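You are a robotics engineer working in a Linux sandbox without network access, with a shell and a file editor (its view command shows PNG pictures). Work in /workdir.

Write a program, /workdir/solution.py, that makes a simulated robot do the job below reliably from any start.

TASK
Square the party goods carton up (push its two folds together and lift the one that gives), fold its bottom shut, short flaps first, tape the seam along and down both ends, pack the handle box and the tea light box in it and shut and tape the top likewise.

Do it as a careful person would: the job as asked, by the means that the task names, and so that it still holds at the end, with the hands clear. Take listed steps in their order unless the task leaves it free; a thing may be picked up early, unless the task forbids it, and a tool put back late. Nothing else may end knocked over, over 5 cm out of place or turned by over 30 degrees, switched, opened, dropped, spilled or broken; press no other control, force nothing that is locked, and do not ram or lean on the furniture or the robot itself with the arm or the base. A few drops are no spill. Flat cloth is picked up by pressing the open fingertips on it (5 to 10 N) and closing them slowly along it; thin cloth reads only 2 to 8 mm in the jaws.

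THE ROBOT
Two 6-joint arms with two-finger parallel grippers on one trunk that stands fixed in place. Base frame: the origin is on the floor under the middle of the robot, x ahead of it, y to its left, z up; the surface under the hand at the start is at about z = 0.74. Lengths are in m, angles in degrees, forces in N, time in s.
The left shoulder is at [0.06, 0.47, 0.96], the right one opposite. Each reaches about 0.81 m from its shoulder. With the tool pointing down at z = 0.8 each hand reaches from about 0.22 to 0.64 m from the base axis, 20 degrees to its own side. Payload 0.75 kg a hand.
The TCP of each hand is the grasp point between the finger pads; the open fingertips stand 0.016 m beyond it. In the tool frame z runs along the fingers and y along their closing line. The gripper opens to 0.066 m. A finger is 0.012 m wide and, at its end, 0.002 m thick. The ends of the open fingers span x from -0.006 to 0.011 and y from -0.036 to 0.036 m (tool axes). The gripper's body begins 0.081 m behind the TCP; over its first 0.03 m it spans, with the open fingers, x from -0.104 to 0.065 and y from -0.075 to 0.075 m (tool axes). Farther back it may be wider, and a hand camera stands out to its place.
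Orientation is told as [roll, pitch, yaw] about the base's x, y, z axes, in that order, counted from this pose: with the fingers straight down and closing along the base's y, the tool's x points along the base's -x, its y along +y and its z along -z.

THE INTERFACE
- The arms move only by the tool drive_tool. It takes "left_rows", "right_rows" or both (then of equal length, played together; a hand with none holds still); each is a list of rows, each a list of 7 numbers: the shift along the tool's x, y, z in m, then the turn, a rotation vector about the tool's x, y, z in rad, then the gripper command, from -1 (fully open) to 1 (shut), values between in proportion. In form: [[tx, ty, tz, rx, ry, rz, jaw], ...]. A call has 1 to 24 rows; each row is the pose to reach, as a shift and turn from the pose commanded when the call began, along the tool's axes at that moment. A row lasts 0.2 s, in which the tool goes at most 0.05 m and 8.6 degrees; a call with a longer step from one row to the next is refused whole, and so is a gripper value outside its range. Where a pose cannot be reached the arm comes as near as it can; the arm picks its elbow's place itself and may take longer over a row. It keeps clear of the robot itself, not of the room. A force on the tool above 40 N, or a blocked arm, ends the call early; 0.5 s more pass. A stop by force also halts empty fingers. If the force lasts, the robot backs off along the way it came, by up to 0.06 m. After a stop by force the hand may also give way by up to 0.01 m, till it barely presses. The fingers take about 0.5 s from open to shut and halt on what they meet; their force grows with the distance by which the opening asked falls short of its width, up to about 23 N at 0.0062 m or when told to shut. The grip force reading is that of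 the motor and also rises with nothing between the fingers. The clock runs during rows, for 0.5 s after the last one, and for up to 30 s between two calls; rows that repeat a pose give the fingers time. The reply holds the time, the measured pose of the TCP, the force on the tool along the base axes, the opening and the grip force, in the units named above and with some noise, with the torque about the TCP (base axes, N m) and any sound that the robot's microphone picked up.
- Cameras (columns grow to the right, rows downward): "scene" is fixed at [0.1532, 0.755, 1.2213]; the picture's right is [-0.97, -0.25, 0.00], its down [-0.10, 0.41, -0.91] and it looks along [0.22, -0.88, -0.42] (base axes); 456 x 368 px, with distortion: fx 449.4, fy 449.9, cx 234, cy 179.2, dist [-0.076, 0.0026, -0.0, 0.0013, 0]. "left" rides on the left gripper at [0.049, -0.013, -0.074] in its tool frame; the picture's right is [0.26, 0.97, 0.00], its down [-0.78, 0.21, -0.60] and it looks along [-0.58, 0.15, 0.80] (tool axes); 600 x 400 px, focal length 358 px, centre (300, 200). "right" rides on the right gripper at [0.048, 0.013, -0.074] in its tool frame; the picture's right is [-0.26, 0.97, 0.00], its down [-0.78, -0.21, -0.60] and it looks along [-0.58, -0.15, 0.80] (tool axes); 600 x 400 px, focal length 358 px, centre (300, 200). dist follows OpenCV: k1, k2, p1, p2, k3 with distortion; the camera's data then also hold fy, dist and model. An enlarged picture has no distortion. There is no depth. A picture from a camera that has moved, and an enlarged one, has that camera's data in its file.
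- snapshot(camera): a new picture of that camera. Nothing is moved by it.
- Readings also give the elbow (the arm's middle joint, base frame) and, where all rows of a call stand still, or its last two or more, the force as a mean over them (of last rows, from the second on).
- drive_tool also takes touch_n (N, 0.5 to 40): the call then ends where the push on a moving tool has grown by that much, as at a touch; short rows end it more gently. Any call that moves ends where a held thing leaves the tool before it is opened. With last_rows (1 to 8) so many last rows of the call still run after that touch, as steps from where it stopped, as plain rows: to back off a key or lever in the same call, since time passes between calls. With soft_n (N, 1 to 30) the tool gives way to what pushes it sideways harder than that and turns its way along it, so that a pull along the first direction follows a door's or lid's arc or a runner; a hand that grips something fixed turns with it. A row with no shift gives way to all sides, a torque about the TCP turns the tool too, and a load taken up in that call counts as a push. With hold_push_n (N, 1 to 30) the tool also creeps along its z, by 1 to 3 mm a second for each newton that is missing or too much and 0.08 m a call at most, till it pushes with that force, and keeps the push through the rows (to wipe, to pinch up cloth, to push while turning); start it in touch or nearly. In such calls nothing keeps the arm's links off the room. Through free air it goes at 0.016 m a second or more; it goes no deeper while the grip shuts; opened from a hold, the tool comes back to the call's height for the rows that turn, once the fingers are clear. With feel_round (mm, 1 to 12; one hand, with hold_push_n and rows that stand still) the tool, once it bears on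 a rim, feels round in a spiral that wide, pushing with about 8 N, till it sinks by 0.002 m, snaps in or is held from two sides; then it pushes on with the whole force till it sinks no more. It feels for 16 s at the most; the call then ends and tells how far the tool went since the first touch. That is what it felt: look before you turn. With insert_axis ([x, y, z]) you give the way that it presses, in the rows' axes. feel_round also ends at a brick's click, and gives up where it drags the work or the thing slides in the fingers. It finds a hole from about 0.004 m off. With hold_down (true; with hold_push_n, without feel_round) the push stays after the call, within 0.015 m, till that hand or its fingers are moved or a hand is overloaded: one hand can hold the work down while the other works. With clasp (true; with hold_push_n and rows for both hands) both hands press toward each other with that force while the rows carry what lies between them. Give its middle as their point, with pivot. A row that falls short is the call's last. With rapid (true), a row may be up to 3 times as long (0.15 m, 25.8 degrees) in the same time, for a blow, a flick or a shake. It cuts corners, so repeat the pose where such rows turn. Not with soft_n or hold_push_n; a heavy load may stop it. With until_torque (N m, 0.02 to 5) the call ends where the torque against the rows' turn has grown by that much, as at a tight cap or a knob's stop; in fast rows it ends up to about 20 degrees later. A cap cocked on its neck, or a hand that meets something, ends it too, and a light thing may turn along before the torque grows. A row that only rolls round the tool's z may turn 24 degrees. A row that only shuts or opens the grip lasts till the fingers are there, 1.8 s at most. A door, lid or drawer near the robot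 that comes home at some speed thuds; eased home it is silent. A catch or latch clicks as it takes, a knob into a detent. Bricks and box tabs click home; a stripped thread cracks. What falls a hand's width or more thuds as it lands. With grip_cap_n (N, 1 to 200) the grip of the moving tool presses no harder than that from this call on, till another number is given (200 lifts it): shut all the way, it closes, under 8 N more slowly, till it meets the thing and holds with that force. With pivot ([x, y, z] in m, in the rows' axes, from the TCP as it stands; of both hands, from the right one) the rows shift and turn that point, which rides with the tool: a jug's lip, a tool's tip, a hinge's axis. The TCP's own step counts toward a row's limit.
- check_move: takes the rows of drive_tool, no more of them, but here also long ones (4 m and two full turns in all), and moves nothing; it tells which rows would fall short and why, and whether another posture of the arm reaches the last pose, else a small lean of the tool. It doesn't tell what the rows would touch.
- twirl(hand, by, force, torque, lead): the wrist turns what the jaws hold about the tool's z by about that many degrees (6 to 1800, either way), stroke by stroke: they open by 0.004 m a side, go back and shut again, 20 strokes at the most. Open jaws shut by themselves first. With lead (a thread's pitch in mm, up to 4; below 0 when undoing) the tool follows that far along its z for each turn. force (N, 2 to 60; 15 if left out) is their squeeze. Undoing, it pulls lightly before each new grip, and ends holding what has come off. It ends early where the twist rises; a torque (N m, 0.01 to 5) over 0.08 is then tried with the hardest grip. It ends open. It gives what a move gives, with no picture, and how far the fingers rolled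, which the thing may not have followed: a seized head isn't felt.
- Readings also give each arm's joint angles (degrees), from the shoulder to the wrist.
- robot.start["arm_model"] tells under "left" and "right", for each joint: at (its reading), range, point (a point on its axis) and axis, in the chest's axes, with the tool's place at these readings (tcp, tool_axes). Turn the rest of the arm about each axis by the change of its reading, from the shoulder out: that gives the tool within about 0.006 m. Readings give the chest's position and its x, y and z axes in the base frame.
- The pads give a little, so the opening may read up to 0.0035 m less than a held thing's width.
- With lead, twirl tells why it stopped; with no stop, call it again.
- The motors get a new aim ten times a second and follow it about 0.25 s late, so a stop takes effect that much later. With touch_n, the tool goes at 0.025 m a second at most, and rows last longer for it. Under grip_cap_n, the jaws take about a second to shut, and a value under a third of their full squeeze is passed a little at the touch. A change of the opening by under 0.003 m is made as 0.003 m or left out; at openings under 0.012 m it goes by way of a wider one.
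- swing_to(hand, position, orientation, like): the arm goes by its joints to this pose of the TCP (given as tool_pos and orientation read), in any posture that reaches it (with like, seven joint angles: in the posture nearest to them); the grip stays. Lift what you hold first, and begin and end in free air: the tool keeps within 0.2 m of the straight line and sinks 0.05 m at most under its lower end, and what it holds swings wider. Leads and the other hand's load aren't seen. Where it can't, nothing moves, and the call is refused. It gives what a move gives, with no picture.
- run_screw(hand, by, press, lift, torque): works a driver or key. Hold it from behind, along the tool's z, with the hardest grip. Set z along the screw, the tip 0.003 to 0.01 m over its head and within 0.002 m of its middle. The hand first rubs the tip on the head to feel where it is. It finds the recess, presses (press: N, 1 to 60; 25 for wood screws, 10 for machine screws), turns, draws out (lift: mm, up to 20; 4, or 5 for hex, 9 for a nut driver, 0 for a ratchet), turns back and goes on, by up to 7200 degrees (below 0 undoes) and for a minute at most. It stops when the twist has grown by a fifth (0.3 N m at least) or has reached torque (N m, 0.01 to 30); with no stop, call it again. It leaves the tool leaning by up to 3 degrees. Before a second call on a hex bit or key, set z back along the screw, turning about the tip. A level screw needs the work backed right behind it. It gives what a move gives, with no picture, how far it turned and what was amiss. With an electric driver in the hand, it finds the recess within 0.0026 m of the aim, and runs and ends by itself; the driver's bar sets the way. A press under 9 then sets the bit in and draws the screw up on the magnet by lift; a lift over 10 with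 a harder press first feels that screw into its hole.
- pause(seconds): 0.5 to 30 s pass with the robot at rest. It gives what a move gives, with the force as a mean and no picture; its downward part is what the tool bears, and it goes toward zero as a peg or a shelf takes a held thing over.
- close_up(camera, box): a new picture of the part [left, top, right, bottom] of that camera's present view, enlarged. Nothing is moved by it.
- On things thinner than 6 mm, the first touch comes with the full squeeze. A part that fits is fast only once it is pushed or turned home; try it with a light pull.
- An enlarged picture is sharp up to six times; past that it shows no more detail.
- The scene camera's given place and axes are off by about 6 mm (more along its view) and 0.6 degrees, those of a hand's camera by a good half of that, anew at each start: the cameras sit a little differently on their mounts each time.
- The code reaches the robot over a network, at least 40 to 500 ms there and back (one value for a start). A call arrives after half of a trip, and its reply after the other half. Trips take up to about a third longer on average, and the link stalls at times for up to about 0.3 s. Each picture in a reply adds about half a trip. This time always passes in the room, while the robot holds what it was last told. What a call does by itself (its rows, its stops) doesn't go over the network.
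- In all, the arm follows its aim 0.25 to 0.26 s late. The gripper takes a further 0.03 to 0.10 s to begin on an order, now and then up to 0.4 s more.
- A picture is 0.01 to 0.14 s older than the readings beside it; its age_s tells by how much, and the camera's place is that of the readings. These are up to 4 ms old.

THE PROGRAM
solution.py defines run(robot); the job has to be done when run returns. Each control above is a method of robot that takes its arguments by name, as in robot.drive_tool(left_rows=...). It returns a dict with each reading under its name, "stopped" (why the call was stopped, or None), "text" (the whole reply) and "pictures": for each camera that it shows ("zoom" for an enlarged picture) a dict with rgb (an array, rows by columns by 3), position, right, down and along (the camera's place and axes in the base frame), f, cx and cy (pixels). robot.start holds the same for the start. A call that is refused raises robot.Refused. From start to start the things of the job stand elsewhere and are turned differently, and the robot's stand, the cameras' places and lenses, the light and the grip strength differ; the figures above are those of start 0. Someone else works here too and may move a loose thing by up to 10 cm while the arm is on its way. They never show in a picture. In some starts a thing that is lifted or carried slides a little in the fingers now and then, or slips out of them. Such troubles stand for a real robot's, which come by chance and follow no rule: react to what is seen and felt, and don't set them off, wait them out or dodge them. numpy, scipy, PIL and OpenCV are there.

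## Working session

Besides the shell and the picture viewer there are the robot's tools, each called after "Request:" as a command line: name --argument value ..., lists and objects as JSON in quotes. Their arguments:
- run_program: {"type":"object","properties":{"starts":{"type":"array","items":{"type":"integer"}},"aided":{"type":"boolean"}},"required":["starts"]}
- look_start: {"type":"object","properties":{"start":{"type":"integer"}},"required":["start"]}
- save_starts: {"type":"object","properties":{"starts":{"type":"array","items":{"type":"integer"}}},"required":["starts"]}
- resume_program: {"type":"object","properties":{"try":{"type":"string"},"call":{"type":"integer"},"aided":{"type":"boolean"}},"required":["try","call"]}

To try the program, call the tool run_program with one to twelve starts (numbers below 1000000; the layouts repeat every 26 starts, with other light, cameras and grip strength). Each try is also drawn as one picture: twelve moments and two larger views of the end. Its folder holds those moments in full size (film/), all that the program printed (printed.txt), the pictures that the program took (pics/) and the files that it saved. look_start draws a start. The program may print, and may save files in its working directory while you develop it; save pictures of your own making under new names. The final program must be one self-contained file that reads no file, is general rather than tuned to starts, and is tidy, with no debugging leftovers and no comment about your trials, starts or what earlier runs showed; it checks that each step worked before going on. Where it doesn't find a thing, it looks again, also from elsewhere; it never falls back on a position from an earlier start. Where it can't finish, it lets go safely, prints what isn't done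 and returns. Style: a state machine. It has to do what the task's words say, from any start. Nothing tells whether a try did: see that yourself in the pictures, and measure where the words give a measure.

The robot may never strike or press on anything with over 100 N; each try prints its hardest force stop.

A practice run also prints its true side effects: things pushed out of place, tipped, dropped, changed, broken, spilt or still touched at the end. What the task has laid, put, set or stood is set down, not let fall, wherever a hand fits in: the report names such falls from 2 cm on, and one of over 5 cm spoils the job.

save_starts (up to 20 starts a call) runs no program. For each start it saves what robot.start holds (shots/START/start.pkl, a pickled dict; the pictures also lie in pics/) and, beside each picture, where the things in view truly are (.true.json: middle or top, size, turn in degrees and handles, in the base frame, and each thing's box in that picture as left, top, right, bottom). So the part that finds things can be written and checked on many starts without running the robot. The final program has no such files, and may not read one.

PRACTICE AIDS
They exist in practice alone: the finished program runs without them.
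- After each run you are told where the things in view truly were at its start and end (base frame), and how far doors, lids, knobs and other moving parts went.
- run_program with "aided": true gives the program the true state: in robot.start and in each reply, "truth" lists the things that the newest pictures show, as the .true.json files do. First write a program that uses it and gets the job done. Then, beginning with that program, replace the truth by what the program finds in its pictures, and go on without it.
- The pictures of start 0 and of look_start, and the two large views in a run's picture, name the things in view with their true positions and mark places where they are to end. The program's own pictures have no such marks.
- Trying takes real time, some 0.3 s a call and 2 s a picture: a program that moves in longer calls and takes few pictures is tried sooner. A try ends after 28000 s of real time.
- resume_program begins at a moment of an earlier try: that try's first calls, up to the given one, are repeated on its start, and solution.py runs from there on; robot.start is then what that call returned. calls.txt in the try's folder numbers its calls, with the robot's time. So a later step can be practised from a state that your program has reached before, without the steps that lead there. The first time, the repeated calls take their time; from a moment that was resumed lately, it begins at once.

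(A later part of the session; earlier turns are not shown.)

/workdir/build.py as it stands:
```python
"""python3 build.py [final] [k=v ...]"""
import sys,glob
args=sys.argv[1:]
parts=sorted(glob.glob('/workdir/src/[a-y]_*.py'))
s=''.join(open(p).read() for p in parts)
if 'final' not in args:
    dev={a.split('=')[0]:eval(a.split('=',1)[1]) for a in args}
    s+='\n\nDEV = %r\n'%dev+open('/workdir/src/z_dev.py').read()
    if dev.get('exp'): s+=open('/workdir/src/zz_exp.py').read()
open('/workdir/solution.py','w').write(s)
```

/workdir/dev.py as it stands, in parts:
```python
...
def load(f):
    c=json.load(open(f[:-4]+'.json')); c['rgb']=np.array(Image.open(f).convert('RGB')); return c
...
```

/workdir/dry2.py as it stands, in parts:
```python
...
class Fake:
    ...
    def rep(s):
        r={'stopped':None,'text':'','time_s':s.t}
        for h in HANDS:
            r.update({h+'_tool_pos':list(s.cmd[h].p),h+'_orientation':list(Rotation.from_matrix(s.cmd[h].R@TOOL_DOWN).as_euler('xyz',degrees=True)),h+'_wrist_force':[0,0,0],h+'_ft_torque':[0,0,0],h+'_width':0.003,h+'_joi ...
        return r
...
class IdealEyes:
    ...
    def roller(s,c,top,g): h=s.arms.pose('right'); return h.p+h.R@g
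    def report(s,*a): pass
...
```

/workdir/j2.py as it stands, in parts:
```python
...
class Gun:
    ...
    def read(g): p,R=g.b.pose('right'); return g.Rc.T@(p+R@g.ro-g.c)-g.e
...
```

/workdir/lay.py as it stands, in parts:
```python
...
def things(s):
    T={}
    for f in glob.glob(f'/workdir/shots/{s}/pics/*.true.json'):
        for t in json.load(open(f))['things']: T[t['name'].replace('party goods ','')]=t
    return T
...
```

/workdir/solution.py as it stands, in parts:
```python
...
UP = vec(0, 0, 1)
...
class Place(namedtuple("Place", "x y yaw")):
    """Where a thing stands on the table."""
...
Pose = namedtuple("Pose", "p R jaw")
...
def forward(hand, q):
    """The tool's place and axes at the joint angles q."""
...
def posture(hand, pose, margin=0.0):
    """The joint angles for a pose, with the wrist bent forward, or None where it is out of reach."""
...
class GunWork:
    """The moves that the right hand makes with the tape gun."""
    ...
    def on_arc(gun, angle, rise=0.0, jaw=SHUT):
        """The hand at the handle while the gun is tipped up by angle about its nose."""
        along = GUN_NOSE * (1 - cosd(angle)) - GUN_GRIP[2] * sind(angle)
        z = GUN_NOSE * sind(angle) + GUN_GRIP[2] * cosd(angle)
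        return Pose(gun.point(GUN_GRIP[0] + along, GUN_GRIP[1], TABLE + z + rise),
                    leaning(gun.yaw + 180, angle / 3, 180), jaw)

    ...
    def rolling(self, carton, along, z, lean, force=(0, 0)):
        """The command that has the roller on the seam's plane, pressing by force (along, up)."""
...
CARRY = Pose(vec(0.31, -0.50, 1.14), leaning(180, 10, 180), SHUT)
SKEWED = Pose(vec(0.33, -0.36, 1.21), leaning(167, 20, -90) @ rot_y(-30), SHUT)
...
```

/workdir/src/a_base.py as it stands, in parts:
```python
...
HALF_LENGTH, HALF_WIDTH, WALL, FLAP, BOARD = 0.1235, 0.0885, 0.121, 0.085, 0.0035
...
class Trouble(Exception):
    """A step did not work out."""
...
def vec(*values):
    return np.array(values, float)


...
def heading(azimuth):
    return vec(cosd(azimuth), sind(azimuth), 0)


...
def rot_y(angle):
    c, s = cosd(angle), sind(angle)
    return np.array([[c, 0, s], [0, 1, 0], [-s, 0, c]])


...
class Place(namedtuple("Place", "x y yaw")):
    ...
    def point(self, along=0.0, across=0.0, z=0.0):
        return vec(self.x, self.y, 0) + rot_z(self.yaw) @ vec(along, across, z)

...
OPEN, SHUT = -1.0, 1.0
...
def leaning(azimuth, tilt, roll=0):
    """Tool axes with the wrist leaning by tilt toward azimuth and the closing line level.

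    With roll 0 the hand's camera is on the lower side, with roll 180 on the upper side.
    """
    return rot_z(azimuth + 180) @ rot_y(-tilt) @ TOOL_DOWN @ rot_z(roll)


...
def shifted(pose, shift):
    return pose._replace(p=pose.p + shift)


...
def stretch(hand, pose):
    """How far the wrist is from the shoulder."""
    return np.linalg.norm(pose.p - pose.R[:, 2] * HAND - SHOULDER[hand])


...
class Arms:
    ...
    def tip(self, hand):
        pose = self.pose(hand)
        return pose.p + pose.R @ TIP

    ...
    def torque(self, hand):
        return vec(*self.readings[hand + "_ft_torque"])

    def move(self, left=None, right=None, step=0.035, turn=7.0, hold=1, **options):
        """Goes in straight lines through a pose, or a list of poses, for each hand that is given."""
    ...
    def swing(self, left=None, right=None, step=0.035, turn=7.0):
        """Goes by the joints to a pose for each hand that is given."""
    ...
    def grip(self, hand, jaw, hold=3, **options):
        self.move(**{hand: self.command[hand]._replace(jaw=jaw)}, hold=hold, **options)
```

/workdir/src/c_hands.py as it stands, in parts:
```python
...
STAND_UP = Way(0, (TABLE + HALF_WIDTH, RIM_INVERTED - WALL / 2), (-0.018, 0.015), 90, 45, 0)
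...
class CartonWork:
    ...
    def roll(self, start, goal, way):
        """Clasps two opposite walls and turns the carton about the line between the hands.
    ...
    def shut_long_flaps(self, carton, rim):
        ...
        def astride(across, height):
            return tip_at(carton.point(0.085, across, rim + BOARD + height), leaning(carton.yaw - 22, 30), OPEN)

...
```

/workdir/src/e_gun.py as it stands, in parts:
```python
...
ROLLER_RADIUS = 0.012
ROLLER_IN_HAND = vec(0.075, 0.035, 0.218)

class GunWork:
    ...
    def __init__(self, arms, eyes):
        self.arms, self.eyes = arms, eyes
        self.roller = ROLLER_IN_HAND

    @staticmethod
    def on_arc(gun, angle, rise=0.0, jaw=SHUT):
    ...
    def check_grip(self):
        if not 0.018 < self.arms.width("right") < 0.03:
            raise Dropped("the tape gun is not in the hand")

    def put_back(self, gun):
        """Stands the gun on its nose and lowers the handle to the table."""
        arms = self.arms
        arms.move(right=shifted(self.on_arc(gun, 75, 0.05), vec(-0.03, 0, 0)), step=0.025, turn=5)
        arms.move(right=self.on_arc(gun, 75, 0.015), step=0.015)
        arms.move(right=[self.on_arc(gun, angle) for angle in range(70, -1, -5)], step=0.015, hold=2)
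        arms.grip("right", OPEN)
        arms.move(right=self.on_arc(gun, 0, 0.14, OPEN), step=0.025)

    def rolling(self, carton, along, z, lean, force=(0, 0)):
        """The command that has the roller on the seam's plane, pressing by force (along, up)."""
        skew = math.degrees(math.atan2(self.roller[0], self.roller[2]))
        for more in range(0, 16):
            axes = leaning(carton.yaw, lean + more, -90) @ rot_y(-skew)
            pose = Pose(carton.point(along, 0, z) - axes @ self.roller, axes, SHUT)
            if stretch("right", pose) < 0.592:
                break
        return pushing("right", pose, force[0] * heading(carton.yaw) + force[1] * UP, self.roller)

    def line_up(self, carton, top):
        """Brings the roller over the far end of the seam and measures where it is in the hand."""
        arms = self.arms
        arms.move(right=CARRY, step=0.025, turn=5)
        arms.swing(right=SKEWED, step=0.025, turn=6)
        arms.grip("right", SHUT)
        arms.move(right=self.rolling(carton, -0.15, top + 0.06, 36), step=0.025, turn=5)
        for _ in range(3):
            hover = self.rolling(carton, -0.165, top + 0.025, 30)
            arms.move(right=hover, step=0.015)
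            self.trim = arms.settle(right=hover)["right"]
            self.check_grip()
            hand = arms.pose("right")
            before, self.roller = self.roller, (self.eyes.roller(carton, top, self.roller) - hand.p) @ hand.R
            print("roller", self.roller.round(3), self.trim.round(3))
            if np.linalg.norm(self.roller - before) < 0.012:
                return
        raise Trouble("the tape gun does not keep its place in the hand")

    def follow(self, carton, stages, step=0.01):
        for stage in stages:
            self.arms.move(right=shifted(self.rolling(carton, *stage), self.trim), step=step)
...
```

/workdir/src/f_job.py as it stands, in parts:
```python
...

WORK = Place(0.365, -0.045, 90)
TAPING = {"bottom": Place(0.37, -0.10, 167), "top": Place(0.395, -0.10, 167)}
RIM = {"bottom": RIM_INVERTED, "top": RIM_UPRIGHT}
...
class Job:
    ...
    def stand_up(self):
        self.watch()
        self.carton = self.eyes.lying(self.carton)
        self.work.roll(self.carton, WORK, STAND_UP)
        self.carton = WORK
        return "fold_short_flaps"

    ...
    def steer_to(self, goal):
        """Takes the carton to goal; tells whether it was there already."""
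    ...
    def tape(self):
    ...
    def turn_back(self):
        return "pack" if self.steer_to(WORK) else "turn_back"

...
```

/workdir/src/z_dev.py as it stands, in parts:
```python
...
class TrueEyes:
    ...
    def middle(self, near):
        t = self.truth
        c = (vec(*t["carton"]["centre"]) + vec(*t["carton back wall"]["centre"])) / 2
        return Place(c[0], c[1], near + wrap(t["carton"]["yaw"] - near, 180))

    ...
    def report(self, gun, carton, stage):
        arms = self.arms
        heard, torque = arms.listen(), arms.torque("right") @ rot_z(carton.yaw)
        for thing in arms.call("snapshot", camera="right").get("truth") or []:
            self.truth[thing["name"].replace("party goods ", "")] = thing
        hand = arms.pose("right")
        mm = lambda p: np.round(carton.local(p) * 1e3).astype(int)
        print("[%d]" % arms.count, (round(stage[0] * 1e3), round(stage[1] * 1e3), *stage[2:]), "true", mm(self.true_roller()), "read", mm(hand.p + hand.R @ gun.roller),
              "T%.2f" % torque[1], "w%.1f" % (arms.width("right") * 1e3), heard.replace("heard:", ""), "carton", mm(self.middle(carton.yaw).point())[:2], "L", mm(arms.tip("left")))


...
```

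View /workdir/view/a.png

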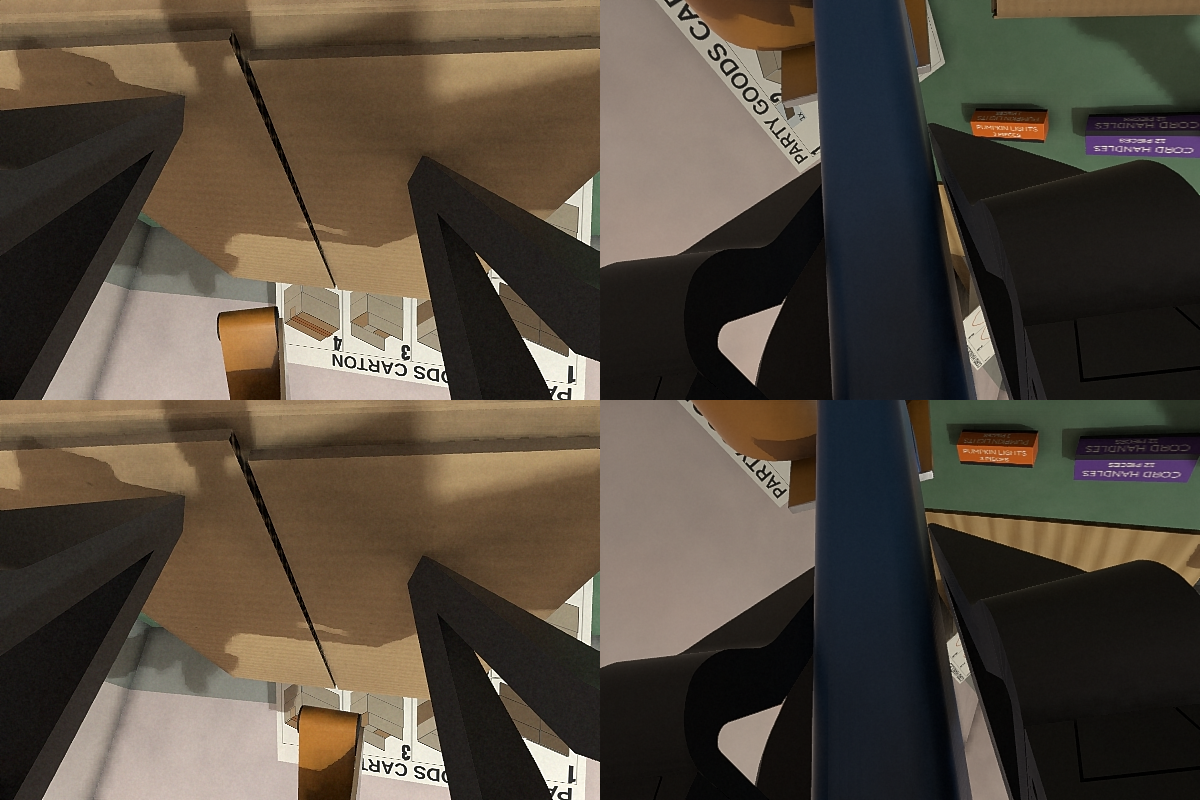

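```bash
cd /workdir; python3 - <<'E'
import runpy,os
os.environ['DRY']='1'
G=runpy.run_path('/workdir/solution.py'); globals().update(G)
gun=Place(0.476,-0.53,-3)
def show(P,tag):
    g=-UP@P.R; print(tag,'gravity angle %.0f mag %.2f'%(math.degrees(math.atan2(g[0],g[2])),math.hypot(g[0],g[2])),posture('right',P,-99).round())
show(GunWork.on_arc(gun,60,0.07),'lift'); show(CARRY,'carry')
a,b=posture('right',CARRY),posture('right',SKEWED)
for s in np.linspace(0,1,7): show(Pose(*forward('right',a+(b-a)*s),1),'swing')
gw=GunWork(None,None); c=Place(0.36,-0.107,170)
show(gw.rolling(c,-0.15,1.01,36),'roll')
E
grep -l "inhand" runs/0[345]*/solution.py; for r in 047 048 049 050; do echo $r; cut -c1-200 runs/${r}_start7/printed.txt | head -14; done
```

```text
lift gravity angle -20 mag 1.00 [-14.  -5. 104.   4.  61. 167.]
carry gravity angle -10 mag 1.00 [ -8. -25. 100.   1.  95. 172.]
swing gravity angle -10 mag 1.00 [ -8. -25. 100.   1.  95. 172.]
swing gravity angle -12 mag 0.99 [ -5. -25.  99.   5.  94. 132.]
swing gravity angle -8 mag 0.96 [ -3. -26.  98.   8.  92.  91.]
swing gravity angle 4 mag 0.93 [ -0. -26.  97.  11.  90.  51.]
swing gravity angle 21 mag 0.95 [  3. -26.  96.  15.  88.  10.]
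swing gravity angle 31 mag 1.00 [  5. -27.  95.  18.  86. -31.]
swing gravity angle 30 mag 0.94 [  8. -27.  94.  21.  84. -71.]
roll gravity angle 19 mag 0.81 [ 55.   9.  56. -22.  80. -35.]
runs/042_start7/solution.py
runs/050_start7/solution.py
047
[  14.2   13.2  126.3  116.9   78.5 -162.9]
[  14.1   13.   126.5  117.1   78.6 -162.9]
[ 14.1  13.  126.3 117.3  78.5 -72.7]
[ 0.387 -0.115  0.   ] 170.0
[287] STOP r p(335 -550 882) dp(12 1 -186) F(-4 1 -1) T(-0.0 -0.2 0.0) w0.0 q(-16 -1 128 -0 55 167) stopped in row 10 (right hand): the held thing left the tool; the commanded
      stopped in row 10 (right hand): the held thing left the tool; the commanded pose is now the measured one
[289] roller [ 536. -602.  769.] tool [207.  43. 107.] handle [-27.   6. 114.] beta 91.9 pry 0.9 w 0.0 15.9
048
[ 0.387 -0.115  0.   ] 170.0 {'name': 'blue tape gun', 'centre': [0.438, -0.541, 0.769], 'size': [0.307, 0.125, 0.058], 'yaw': -3.0, 'tilt': 0, 'foot_top_z': [0.74, 0.798], 'handles': [[0.344, -0.553,
[291] roller [ 416. -580.  815.] tool [ 13.  21. 228.] handle [14. -2. -8.] beta -0.2 pry -2.5 w 21.8 19.7
049
[-0.0071 -0.0482  0.9469] [ 0.6 -0.7  7.4]
[296] STOP r p(443 -273 1196) dp(6 -24 2) F(0 1 1) T(-0.0 0.1 -0.1) w0.0 q(38 13 50 -25 106 42) stopped in row 23 (right hand): the held thing left the tool; the commanded
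      stopped in row 23 (right hand): the held thing left the tool; the commanded pose is now the measured one
   WARN posture right [ 38.   12.9  50.1 -24.7 105.9  41.5] [ 65.5865  13.9525  53.6126 -37.592   95.3512 -25.0497]
[298] air [-160  900] 28 true [ -27  395 1003] read [-161    0  902] w0.0   [0 0]
[300] air [-160  900] 28 true [ -27  395 1003] read [-161    0  901] w0.0   [0 0]
[302]  [-130  900] 28 true [ -27  396 1003] read [-132    0  889] w0.0   [0 0]
[304]  [-115  900] 28 true [ -27  396 1003] read [-116    0  891] w0.0   [0 0]
[306]  [-100  900] 28 true [ -27  396 1003] read [-101   -2  892] w0.0   [0 0]
[308]  [-100  915] 28 true [ -27  396 1003] read [-100    2  907] w0.0   [0 0]
[310]  [-100  930] 28 true [ -27  395 1003] read [-101    1  932] w0.0   [0 0]
[312]  [-100  945] 30 true [ -27  397 1003] read [-101    2  943] w0.0   [0 0]
[314]  [-100  958] 35 true [ -28  399 1002] read [-101   -1  950] w0.0   [0 0]
[316]  [-90 955] 38 true [ -28  401 1002] read [-92   0 949] w0.0   [0 0]
050
[294] roller [ 419. -586.  983.] tool [ 12.  24. 228.] handle [15. -1. -8.] beta -0.7 pry -2.0 w 21.8 19.3
[-14.9855   9.9951  45.7916   0.     124.2134 168.0145] [ 65.5865  13.9525  53.6126 -37.592   95.3512 -25.0497]
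[297] roller [ 463. -544.  982.] tool [ 16.  21. 229.] handle [14. -0. -7.] beta 0.6 pry -2.9 w 21.8 19.4
[300] roller [ 494. -492.  979.] tool [ 18.  23. 228.] handle [14. -0. -8.] beta 1.1 pry -2.4 w 21.8 18.8
[303] roller [ 512. -426.  976.] tool [ 23.  22. 230.] handle [13. -1. -6.] beta 2.3 pry -2.7 w 21.8 20.2
[306] roller [ 517. -362.  975.] tool [ 24.  25. 229.] handle [13. -2. -6.] beta 2.9 pry -1.6 w 21.8 19.3
[309] roller [ 509. -306.  972.] tool [ 29.  25. 230.] handle [13. -3. -5.] beta 3.8 pry -1.3 w 21.8 19.4
[312] roller [ 497. -251.  972.] tool [ 31.  30. 230.] handle [15. -4. -4.] beta 4.0 pry -0.1 w 21.8 19.7
[315] roller [ 481. -199.  979.] tool [ 33.  35. 230.] handle [17. -3. -3.] beta 3.9 pry 1.0 w 21.8 19.1
[318] roller [ 463. -149.  997.] tool [ 34.  42. 230.] handle [19. -2. -3.] beta 3.7 pry 2.4 w 21.8 19.5
```

```bash
cd /workdir; sed -n '/^def ray/,$p' lib.py | head -30; python3 - <<'E'
import pickle,cv2,numpy as np,lay
from lib import *
for s in range(26):
    d=pickle.load(open(f'shots/{s}/start.pkl','rb')); o=[]
    for c in ('scene','left','right'):
        P=d['pictures'][c]; im=cv2.GaussianBlur(P['rgb'],(5,5),0).astype(float)
        g=(im[...,1]>1.15*im[...,0])&(im[...,1]>1.08*im[...,2])&(im[...,1]>25)
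        g=cv2.morphologyEx(g.astype(np.uint8),cv2.MORPH_OPEN,np.ones((5,5)))
        v,u=np.nonzero(g)
        if len(u)<50: o.append(None); continue
        pts=np.stack([u,v],1).astype(np.float64)
        K=np.array([[P['f'],0,P['cx']],[0,P.get('fy',P['f']),P['cy']],[0,0,1]])
        n=cv2.undistortPoints(pts[:,None],K,np.array(P.get('dist',np.zeros(5)),float))[:,0]
        r=n[:,:1]*P['right']+n[:,1:]*P['down']+P['along']; t=(0.74-P['position'][2])/r[:,2]; W=P['position']+r*t[:,None]
        m=(t>0)&(W[:,1]>-0.3)&(W[:,1]<0.1)
        o.append(round(np.percentile(W[m,0],0.3),3) if m.sum()>50 else None)
    T=lay.things(s); print(s,o,[T[k]['centre'][:2] for k in ('carton','carton leaflet','blue tape gun') if k in T])
E
```

```text
def ray(c,u,v):
    x=(u-c['cx'])/c['f']; y=(v-c['cy'])/c.get('fy',c['f'])
    if c.get('dist') is not None:
        k1,k2,p1,p2,k3=c['dist']; x0,y0=x,y
        for _ in range(8):
            r2=x*x+y*y; d=1+k1*r2+k2*r2*r2+k3*r2**3
            x,y=(x0-2*p1*x*y-p2*(r2+2*x*x))/d,(y0-p1*(r2+2*y*y)-2*p2*x*y)/d
    return np.multiply.outer(x,V(*c['right']))+np.multiply.outer(y,V(*c['down']))+V(*c['along'])
def onz(c,u,v,z):
    d=ray(c,u,v); o=V(*c['position']); return o+d*((z-o[2])/d[...,2])[...,None]
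def proj(c,P):
    P=np.asarray(P,float)-V(*c['position']); z=P@V(*c['along']); x=P@V(*c['right'])/z; y=P@V(*c['down'])/z
    if c.get('dist') is not None:
        k1,k2,p1,p2,k3=c['dist']; r2=x*x+y*y; d=1+k1*r2+k2*r2*r2+k3*r2**3
        x,y=x*d+2*p1*x*y+p2*(r2+2*x*x),y*d+p1*(r2+2*y*y)+2*p2*x*y
    return np.stack([c['cx']+c['f']*x,c['cy']+c.get('fy',c['f'])*y],-1)

def zz(b,P,r,cam='scene'):
    s=b.cams[cam]; u=proj(s,P); k=r*s['f']/np.linalg.norm(P-V(*s['position'])); H,W=s['rgb'].shape[:2]
    return b.zoom(cam,np.clip([u[0]-k*W/H,u[1]-k,u[0]+k*W/H,u[1]+k],0,[W,H,W,H]))
def dump(b,f='state.pkl',**k):
    import pickle; pickle.dump(dict(q={h:b.q(h) for h in SH},cmd=b.cmd,jaw=b.jaw,n=b.n,truth=b.truth,cams=b.cams,**k),open(f,'wb'))
def restore(b,f):
    import pickle; d=pickle.load(open(f,'rb')); b.cmd=d['cmd']; b.jaw=d['jaw']; b.n=d['n']; b.truth={**d['truth'],**b.truth}; b.cams=d['cams']; return d
def ang(b,cam='scene',snap=True):
    b.truth={k:v for k,v in b.truth.items() if 'carton' not in k}
    if snap: b.snap(cam)
    t=b.truth; c=t.get('carton',{})
    print('    C',c.get('centre'),c.get('yaw'),c.get('tilt'),' '.join(''.join(w[0] for w in k.split()[1:])+'=%.0f'%v['now'] for k,v in sorted(t.items()) if 'now' in v and 'carton' in k and (b.only is None or any(o in k for o in b.only))))
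def at(P,R,off,j=None): return (np.asarray(P,float)-R@np.asarray(off,float),R,j)
0 [np.float64(0.236), np.float64(0.28), np.float64(0.361)] [[0.271, -0.126]]
1 [np.float64(0.29), np.float64(0.331), np.float64(0.539)] [[0.396, -0.169], [0.781, -0.265], [0.53, -0.633]]
2 [np.float64(0.288), np.float64(0.339), np.float64(0.45)] [[0.436, -0.219], [0.578, -0.618]]
3 [np.float64(0.274), np.float64(0.342), np.float64(0.324)] [[0.53, -0.24]]
4 [np.float64(0.254), None, np.float64(0.466)] [[0.461, -0.122]]
5 [np.float64(0.258), np.float64(0.33), np.float64(0.521)] [[0.448, -0.249], [0.752, -0.271], [0.398, -0.693]]
6 [np.float64(0.184), np.float64(0.389), np.float64(0.371)] [[0.386, -0.066], [0.696, -0.043]]
7 [np.float64(0.182), np.float64(0.461), np.float64(0.229)] [[0.387, -0.025]]
8 [np.float64(0.239), np.float64(0.331), np.float64(0.397)] [[0.392, -0.237]]
9 [np.float64(0.184), np.float64(0.274), np.float64(0.435)] [[0.272, -0.238], [0.694, -0.36], [0.404, -0.639]]
10 [np.float64(0.277), np.float64(0.348), np.float64(0.64)] [[0.489, -0.229], [0.454, -0.651]]
11 [np.float64(0.195), np.float64(0.337), np.float64(0.362)] [[0.459, -0.129]]
12 [np.float64(0.196), np.float64(0.332), np.float64(0.401)] [[0.38, -0.13], [0.764, -0.235]]
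13 [np.float64(0.246), np.float64(0.409), np.float64(0.387)] [[0.43, -0.03]]
14 [np.float64(0.298), np.float64(0.336), np.float64(0.281)] [[0.442, -0.072]]
15 [np.float64(0.187), np.float64(0.275), np.float64(0.419)] [[0.295, -0.102], [0.683, -0.224], [0.352, -0.547]]
16 [np.float64(0.192), np.float64(0.298), np.float64(0.5)] [[0.336, -0.152], [0.762, -0.312], [0.524, -0.621]]
17 [np.float64(0.202), np.float64(0.333), np.float64(0.375)] [[0.404, -0.048], [0.404, -0.501]]
18 [np.float64(0.441), np.float64(0.484), np.float64(0.347)] []
19 [np.float64(0.402), np.float64(0.477), np.float64(0.223)] [[0.335, 0.013]]
20 [np.float64(0.215), np.float64(0.333), np.float64(0.484)] [[0.337, -0.141], [0.693, -0.096], [0.365, -0.52]]
21 [np.float64(0.295), np.float64(0.338), np.float64(0.398)] [[0.421, -0.072], [0.78, -0.219]]
22 [np.float64(0.2), None, None] [[0.386, -0.298], [0.444, -0.684]]
23 [np.float64(0.251), None, np.float64(0.499)] [[0.738, -0.264], [0.464, -0.725]]
24 [np.float64(0.482), np.float64(0.449), np.float64(0.482)] [[0.354, -0.501]]
25 [np.float64(0.262), np.float64(0.328), np.float64(0.338)] [[0.398, -0.076], [0.77, -0.085]]
```

```bash
cd /workdir; python3 - <<'E'
p='src/e_gun.py'; s=open(p).read()
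a=s.index('    def put_back'); 
s=s[:a]+'''    def put_back(self, gun):
        """Stands the gun on its nose and lowers the handle to the table."""
        arms = self.arms
        arms.move(right=shifted(self.on_arc(gun, 88, 0.05), vec(-0.03, 0, 0)), step=0.025, turn=5)
        arms.move(right=[self.on_arc(gun, 88, 0.015)] + [self.on_arc(gun, angle, 0.008) for angle in (80, 70, 60, 50)],
                  step=0.012, hold=0)
        arms.move(right=[self.on_arc(gun, angle, 0.004) for angle in range(45, 0, -5)] + [self.on_arc(gun, 0, -0.004)],
                  step=0.015, hold=2, grip_cap_n=13)
        arms.grip("right", OPEN, grip_cap_n=200)
        arms.move(right=self.on_arc(gun, 0, 0.14, OPEN), step=0.025)

    def rolling(self, carton, along, z, lean):
        """The hand's pose that has the gun hanging in the seam's plane with its roller at (along, z)."""
        skew = math.degrees(math.atan2(self.roller[0], self.roller[2]))
        for more in range(16):
            axes = leaning(carton.yaw, lean + more, -90) @ rot_y(-skew)
            pose = Pose(carton.point(along, 0, z) - axes @ self.roller + self.trim, axes, SHUT)
            if stretch("right", pose) < 0.594:
                break
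        return pose

    def line_up(self, carton, top):
        """Brings the roller over the far end of the seam and measures where it is in the hand."""
        arms = self.arms
        self.roller, self.trim = ROLLER_IN_HAND, 0 * UP
        arms.move(right=CARRY, step=0.025, turn=5)
        arms.swing(right=SKEWED, step=0.025, turn=6)
        arms.grip("right", SHUT)
        arms.move(right=self.rolling(carton, -0.15, top + 0.06, 36), step=0.025, turn=5)
        for _ in range(4):
            hover = self.rolling(carton, -0.165, top + 0.025, 30)
            arms.move(right=hover, step=0.015, hold=2)
            self.check_grip()
            hand = arms.pose("right")
            seen = self.eyes.roller(carton, top, hand.p + hand.R @ self.roller)
            before, self.roller, self.trim = self.roller, (seen - hand.p) @ hand.R, (hover.p - hand.p) / 2
            print("roller", self.roller.round(3), self.trim.round(3))
            if np.linalg.norm(self.roller - before) < 0.012:
                return
        raise Trouble("the tape gun does not keep its place in the hand")

    def go(self, carton, along, z, lean):
        """Takes the roller to a place and returns the torque that pries the gun up, about the wrist."""
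        self.arms.move(right=self.rolling(carton, along, z, lean), step=0.01)
        self.eyes.report(self, carton, (along, z, lean))
        return self.arms.torque("right") @ heading(carton.yaw + 90)

    def press_along(self, carton, stages, inward, load_of, depth=0.0):
        """Rolls through the stages, going deeper along inward till the torque shows a firm press.

        The wrist has play, so the roller only presses once the hand aims well into the carton.
        """
        for along, z, lean in stages:
            for _ in range(5):
                load = load_of(self.go(carton, along + depth * inward[0], z + depth * inward[1], lean))
                depth = min(depth + np.clip(0.012 * (0.9 - load), -0.008, 0.008), 0.035)
                if load > 0.45:
                    break
        return depth

    @staticmethod
    def on_top(top, along, lean):
        return along, top + ROLLER_RADIUS - 0.02 - 0.0008 * (lean - 28), lean

    def tape_far_end(self, carton, top):
        """Rolls up the far wall, over its edge and along the first part of the seam."""
        wall = -HALF_LENGTH - ROLLER_RADIUS
        self.go(carton, wall - 0.03, top - 0.02, 20)
        self.go(carton, wall - 0.02, top - 0.052, 12)
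        climb = [(wall + 0.036, top + z, lean) for z, lean in ((-0.052, 12), (-0.028, 14), (-0.005, 18))]
        depth = self.press_along(carton, climb, (1, 0), float)
        self.go(carton, wall + 0.034 + depth, top + 0.016, 22)
        self.go(carton, wall + 0.052 + depth, top + 0.008, 25)
        self.depth = self.press_along(carton, [self.on_top(top, -0.06, 27), self.on_top(top, -0.035, 28)],
                                      (0, -1), float)

    def tape_middle(self, carton, top):
        stages = [self.on_top(top, along, 28 + 38 * (along + 0.035) / 0.175) for along in np.linspace(-0.01, 0.14, 7)]
        self.depth = self.press_along(carton, stages, (0, -1), float, self.depth)

    def tape_near_end(self, carton, top):
        """Rolls on till the gun drops off the near edge, then down the near wall, and breaks the tape."""
        wall = HALF_LENGTH + ROLLER_RADIUS
        for along in np.arange(0.148, 0.21, 0.008):
            if self.go(carton, *self.on_top(top - self.depth, along, 66)) < -0.1:
                break
        else:
            raise Trouble("the roller does not come to the carton's near edge")
        hanging = self.go(carton, along - 0.005, top - 0.003, 66)
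        descent = [(along - 0.05, top + z, 66) for z in (-0.003, -0.025, -0.048)]
        self.press_along(carton, descent, (-1, 0), lambda torque: 1.2 * (hanging - torque))
        self.go(carton, along, top - 0.045, 66)
        self.go(carton, wall + 0.055, top + 0.07, 55)
        self.arms.move(right=self.rolling(carton, 0.05, top + 0.1, 45), step=0.025, turn=5)

    def carry_back(self):
        self.arms.move(right=SKEWED, step=0.025, turn=5)
        self.arms.swing(right=CARRY, step=0.025, turn=6)


CARRY = Pose(vec(0.31, -0.50, 1.14), leaning(180, 10, 180), SHUT)
SKEWED = Pose(vec(0.33, -0.36, 1.21), leaning(167, 20, -90) @ rot_y(-26), SHUT)
'''
s=s.replace('ROLLER_IN_HAND = vec(0.075, 0.035, 0.218)','ROLLER_IN_HAND = vec(0.10, 0.036, 0.21)')
s=s.replace('''        self.roller = ROLLER_IN_HAND

''','''        self.roller, self.trim, self.depth = ROLLER_IN_HAND, 0 * UP, 0.0

''')
open(p,'w').write(s)
p='src/c_hands.py'; s=open(p).read()
s=s.replace('carton.point(0.085, across, rim + BOARD + height)','carton.point(0.078, across, rim + BOARD + height)')
open(p,'w').write(s)
p='src/f_job.py'; s=open(p).read()
s=s.replace('''WORK = Place(0.365, -0.045, 90)
TAPING = {"bottom": Place(0.37, -0.10, 167),''','''WORK = {"bottom": Place(0.395, -0.045, 90), "top": Place(0.365, -0.045, 90)}
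TAPING = {"bottom": Place(0.375, -0.125, 167),''')
s=s.replace('''self.work.roll(self.carton, WORK, STAND_UP)
        self.carton = WORK''','''self.work.roll(self.carton, WORK["bottom"], STAND_UP)
        self.carton = WORK["bottom"]''').replace('self.steer_to(WORK)','self.steer_to(WORK["top"])')
open(p,'w').write(s)
p='src/z_dev.py'; s=open(p).read()
s=s.replace('''*stage[2:]), "true"''','''round(stage[2])), "true"''').replace('.replace("heard:", ""), "carton", mm(self.middle(carton.yaw).point())[:2], "L", mm(arms.tip("left")))','.replace("heard:", ""), "C", mm(self.middle(carton.yaw).point())[:2])')
open(p,'w').write(s)
E
sed -i "s/def roller(s,c,top,g): .*/def roller(s,c,top,g): return g/; s/h+'_ft_torque':\[0,0,0\]/h+'_ft_torque':[0,-0.9 if s.cmd[h].p[0]>0.05 or s.cmd[h].p[2]>1.1 else 0.5,0]/" dry2.py
python3 build.py "resume=('058',46)"; python3 dry2.py 7 17 2 10| tail -20
```

```text
7 t=685 == [279] finish t=676
     tight left [('fold_long_flaps', 905), ('shut_long_flaps', 507), ('_traced', 1072)]
17 t=708 == [292] finish t=699
2 t=726 == [299] finish t=717
10 t=716 == [292] finish t=707
```

```bash
cd /workdir; ls; wc -l src/*.py; ls runs | tail -5
```

```text
__pycache__
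build.py
dev.py
dry.py
dry2.py
j2.py
job.py
lay.py
lib.py
mont.py
pics
runs
shots
solution.py
src
start0
view
  305 src/a_base.py
  231 src/c_hands.py
  106 src/d_boxes.py
  151 src/e_gun.py
  155 src/f_job.py
  175 src/z_dev.py
   27 src/zz_exp.py
 1150 total
060_start7
061_start7
062_start7
063_start7
064_start7
```

```bash
cd /workdir; cat src/a_base.py
```

```text
"""Erects the party goods carton, tapes its bottom, packs the two boxes and tapes its top.

The job is a state machine (see Job): each state looks, acts, checks its result and names the
next state. Lengths are in m, angles in degrees, forces in N, all in the robot's base frame.
"""
import itertools
import math
from collections import namedtuple

import cv2
import numpy as np
from scipy.spatial.transform import Rotation

TABLE = 0.74
HANDS = ("left", "right")
SIDE = {"left": 1.0, "right": -1.0}

# The carton: outer half sizes, wall height, flap length, and the flat blank about its front wall.
HALF_LENGTH, HALF_WIDTH, WALL, FLAP, BOARD = 0.1235, 0.0885, 0.121, 0.085, 0.0035
FOLDS = {"left": 0.12, "right": -0.29}
RIM_INVERTED = TABLE + FLAP + WALL
RIM_UPRIGHT = TABLE + 2 * BOARD + WALL
BOX_SIZES = {"handle box": (0.15, 0.055, 0.038), "tea light box": (0.125, 0.045, 0.036)}


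class Trouble(Exception):
    """A step did not work out."""


class Dropped(Trouble):
    """What the hand held has left it."""


# ---------------------------------------------------------------------------- geometry

def vec(*values):
    return np.array(values, float)


UP = vec(0, 0, 1)


def sind(angle):
    return math.sin(math.radians(angle))


def cosd(angle):
    return math.cos(math.radians(angle))


def wrap(angle, period=360):
    return (angle + period / 2) % period - period / 2


def unit(v):
    return np.asarray(v, float) / np.linalg.norm(v)


def heading(azimuth):
    return vec(cosd(azimuth), sind(azimuth), 0)


def azimuth_of(v):
    return math.degrees(math.atan2(v[1], v[0]))


def rot_x(angle):
    c, s = cosd(angle), sind(angle)
    return np.array([[1, 0, 0], [0, c, -s], [0, s, c]])


def rot_y(angle):
    c, s = cosd(angle), sind(angle)
    return np.array([[c, 0, s], [0, 1, 0], [-s, 0, c]])


def rot_z(angle):
    c, s = cosd(angle), sind(angle)
    return np.array([[c, -s, 0], [s, c, 0], [0, 0, 1]])


def rotvec(matrix):
    return Rotation.from_matrix(matrix).as_rotvec()


def turned(vector):
    return Rotation.from_rotvec(vector).as_matrix()


class Place(namedtuple("Place", "x y yaw")):
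    """Where a thing stands on the table."""

    def point(self, along=0.0, across=0.0, z=0.0):
        return vec(self.x, self.y, 0) + rot_z(self.yaw) @ vec(along, across, z)

    def local(self, point):
        return (point - self.point()) @ rot_z(self.yaw)

    def distance(self, other):
        return math.hypot(self.x - other.x, self.y - other.y)

    def toward(self, other, share):
        return Place(*(a + (b - a) * share for a, b in zip(self, other)))

    def corners(self, length, width):
        return np.array([self.point(a * length / 2, b * width / 2)
                         for a, b in ((1, 1), (-1, 1), (-1, -1), (1, -1))])


# ---------------------------------------------------------------------------- the arms

Pose = namedtuple("Pose", "p R jaw")
OPEN, SHUT = -1.0, 1.0
TIP = vec(0.003, 0, 0.016)
TOOL_DOWN = np.diag([-1.0, 1.0, -1.0])
SHOULDER = {"left": vec(0.06, 0.47, 0.96), "right": vec(0.06, -0.47, 0.96)}
UPPER_ARM, FOREARM, HAND = math.hypot(0.3, 0.06), 0.3, 0.1997
ELBOW_OFFSET = math.degrees(math.atan2(0.06, 0.3))
WRIST_TO_TOOL = np.array([[0, 0, 1.0], [0, 1, 0], [-1, 0, 0]])
JOINT_LOW, JOINT_HIGH = vec(-175, -104, 2, -175, -105, -175), vec(175, 70, 178, 175, 126, 175)
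STIFFNESS = vec(85, 240, 350, 140, 600, 20)


def jaw_for(width):
    return float(np.clip(1 - 2 * width / 0.066, OPEN, SHUT))


def leaning(azimuth, tilt, roll=0):
    """Tool axes with the wrist leaning by tilt toward azimuth and the closing line level.

    With roll 0 the hand's camera is on the lower side, with roll 180 on the upper side.
    """
    return rot_z(azimuth + 180) @ rot_y(-tilt) @ TOOL_DOWN @ rot_z(roll)


def tip_at(point, axes, jaw):
    return Pose(point - axes @ TIP, axes, jaw)


def shifted(pose, shift):
    return pose._replace(p=pose.p + shift)


def forward(hand, q):
    """The tool's place and axes at the joint angles q."""
    side = -SIDE[hand]
    base = rot_z(side * q[0])
    forearm = base @ rot_y(q[1] + q[2] - 90)
    wrist = SHOULDER[hand] + base @ rot_y(q[1] + ELBOW_OFFSET) @ UP * UPPER_ARM + forearm[:, 0] * FOREARM
    axes = forearm @ rot_x(side * q[3]) @ rot_y(q[4]) @ rot_x(side * q[5]) @ WRIST_TO_TOOL
    return wrist + axes[:, 2] * HAND, axes


def stretch(hand, pose):
    """How far the wrist is from the shoulder."""
    return np.linalg.norm(pose.p - pose.R[:, 2] * HAND - SHOULDER[hand])


def posture(hand, pose, margin=0.0):
    """The joint angles for a pose, with the wrist bent forward, or None where it is out of reach."""
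    side, reach = -SIDE[hand], stretch(hand, pose)
    if not 0.1 < reach < UPPER_ARM + FOREARM - 1e-4:
        return None
    wrist = pose.p - pose.R[:, 2] * HAND - SHOULDER[hand]
    at_shoulder = math.acos((UPPER_ARM ** 2 + reach ** 2 - FOREARM ** 2) / (2 * UPPER_ARM * reach))
    at_elbow = math.acos((UPPER_ARM ** 2 + FOREARM ** 2 - reach ** 2) / (2 * UPPER_ARM * FOREARM))
    swing = azimuth_of(wrist)
    lift = math.degrees(math.atan2(math.hypot(*wrist[:2]), wrist[2]) - at_shoulder) - ELBOW_OFFSET
    bend = 180 - math.degrees(at_elbow) + ELBOW_OFFSET
    m = (rot_z(swing) @ rot_y(lift + bend - 90)).T @ pose.R @ WRIST_TO_TOOL.T
    q = vec(side * swing, lift, bend, side * math.degrees(math.atan2(m[1, 0], -m[2, 0])),
            math.degrees(math.acos(np.clip(m[0, 0], -1, 1))), side * math.degrees(math.atan2(m[0, 1], m[0, 2])))
    return q if min((q - JOINT_LOW).min(), (JOINT_HIGH - q).min()) >= margin else None


def within_reach(hand, *poses):
    """Whether the arm takes all these poses with something to spare."""
    postures = [posture(hand, pose, 4) for pose in poses]
    return (all(q is not None and q[4] > 12 for q in postures)
            and all(stretch(hand, pose) < 0.596 for pose in poses)
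            and all(np.abs(a - b).max() < 120 for a, b in zip(postures, postures[1:])))


def pushing(hand, pose, force, point=TIP):
    """The command at which the soft joints keep the hand at pose while its point exerts force."""
    q = posture(hand, pose, -10)
    if q is None:
        raise Trouble(f"the {hand} hand cannot reach where it has to push")

    def place(angles):
        p, axes = forward(hand, angles)
        return p + axes @ point

    jacobian = np.array([place(q + 0.01 * e) - place(q) for e in np.eye(6)]) / math.radians(0.01)
    return Pose(*forward(hand, q + np.degrees(jacobian @ force / STIFFNESS)), pose.jaw)


class Arms:
    """Drives the hands through poses in the base frame and keeps the latest readings."""

    def __init__(self, robot):
        self.robot = robot
        self.readings = robot.start
        self.heard = ""
        self.command = {hand: self.pose(hand, OPEN) for hand in HANDS}

    def call(self, tool, **arguments):
        try:
            reply = getattr(self.robot, tool)(**arguments)
        except self.robot.Refused as refusal:
            raise Trouble(f"the robot refused: {refusal}") from refusal
        if "left_tool_pos" in reply:
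            self.readings = reply
        self.heard += " ".join(line for line in reply["text"].splitlines() if line.startswith("heard"))
        return reply

    def listen(self):
        """The sounds since the last time of asking."""
        heard, self.heard = self.heard, ""
        return heard

    def pose(self, hand, jaw=None):
        turn = Rotation.from_euler("xyz", self.readings[hand + "_orientation"], degrees=True)
        return Pose(vec(*self.readings[hand + "_tool_pos"]), turn.as_matrix() @ TOOL_DOWN, jaw)

    def tip(self, hand):
        pose = self.pose(hand)
        return pose.p + pose.R @ TIP

    def width(self, hand):
        return self.readings[hand + "_width"]

    def torque(self, hand):
        return vec(*self.readings[hand + "_ft_torque"])

    def move(self, left=None, right=None, step=0.035, turn=7.0, hold=1, **options):
        """Goes in straight lines through a pose, or a list of poses, for each hand that is given."""
        paths = {hand: path if isinstance(path, list) else [path]
                 for hand, path in zip(HANDS, (left, right)) if path is not None}
        rows = {hand: [self.command[hand]] for hand in paths}
        for index in range(max(len(path) for path in paths.values())):
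            legs = {}
            for hand, path in paths.items():
                start, goal = rows[hand][-1], path[min(index, len(path) - 1)]
                legs[hand] = start, goal, rotvec(start.R.T @ goal.R)
            count = max(max(np.linalg.norm(goal.p - start.p) / step, math.degrees(np.linalg.norm(arc)) / turn)
                        for start, goal, arc in legs.values())
            count = max(1, math.ceil(count - 1e-6))
            for hand, (start, goal, arc) in legs.items():
                rows[hand] += [Pose(start.p + (goal.p - start.p) * share, start.R @ turned(arc * share), goal.jaw)
                               for share in np.arange(1, count + 1) / count]
        rows = {hand: poses[1:] + poses[-1:] * hold for hand, poses in rows.items()}
        for hand, poses in rows.items():
            if posture(hand, poses[-1]) is None:
                raise Trouble(f"the {hand} hand cannot reach {poses[-1].p.round(3)}")
        for first in range(0, len(next(iter(rows.values()))), 24):
            self.drive({hand: poses[first:first + 24] for hand, poses in rows.items()}, options)

    def drive(self, rows, options):
        arguments = dict(options)
        for hand, poses in rows.items():
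            p, axes, _ = self.command[hand]
            arguments[hand + "_rows"] = [
                [float(v) for v in (*((pose.p - p) @ axes), *rotvec(axes.T @ pose.R), pose.jaw)] for pose in poses]
        reply = self.call("drive_tool", **arguments)
        stop = reply["stopped"] or next((line for line in reply["text"].splitlines() if "out of reach" in line), None)
        for hand, poses in rows.items():
            self.command[hand] = self.pose(hand, poses[-1].jaw) if stop else poses[-1]
        if stop:
            raise (Dropped if "left the tool" in stop else Trouble)(stop.split(";")[0])

    def both(self, path_of, **options):
        self.move(**{hand: path_of(hand) for hand in HANDS}, **options)

    def swing(self, left=None, right=None, step=0.035, turn=7.0):
        """Goes by the joints to a pose for each hand that is given."""
        goals = {hand: goal for hand, goal in zip(HANDS, (left, right)) if goal is not None}
        ends = {}
        for hand, goal in goals.items():
            start, end = posture(hand, self.command[hand], -10), posture(hand, goal)
            if start is None:
                start = np.delete(self.readings[hand + "_joint angles"], 2)
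            if end is None:
                raise Trouble(f"the {hand} hand cannot reach {goal.p.round(3)}")
            ends[hand] = start, end
        for count in itertools.count(2):
            paths = {hand: [Pose(*forward(hand, start + (end - start) * share), goals[hand].jaw)
                            for share in np.linspace(0, 1, count + 1)] for hand, (start, end) in ends.items()}
            if all(np.linalg.norm(b.p - a.p) < step and math.degrees(np.linalg.norm(rotvec(a.R.T @ b.R))) < turn
                   for path in paths.values() for a, b in zip(path, path[1:])):
                break
        self.move(**{hand: path[1:] for hand, path in paths.items()}, step=step, turn=turn)

    def settle(self, axes=(1, 1, 1), tolerance=0.0015, **goals):
        """Corrects the commands till the hands read where they should; returns the corrections."""
        for _ in range(4):
            errors = {hand: (goal.p - self.pose(hand).p) * axes for hand, goal in goals.items()}
            if all(np.abs(error).max() < tolerance for error in errors.values()):
                break
            self.move(**{hand: shifted(self.command[hand], np.clip(error, -0.012, 0.012))
                         for hand, error in errors.items()})
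        return {hand: self.command[hand].p - goal.p for hand, goal in goals.items()}

    def grip(self, hand, jaw, hold=3, **options):
        self.move(**{hand: self.command[hand]._replace(jaw=jaw)}, hold=hold, **options)
```

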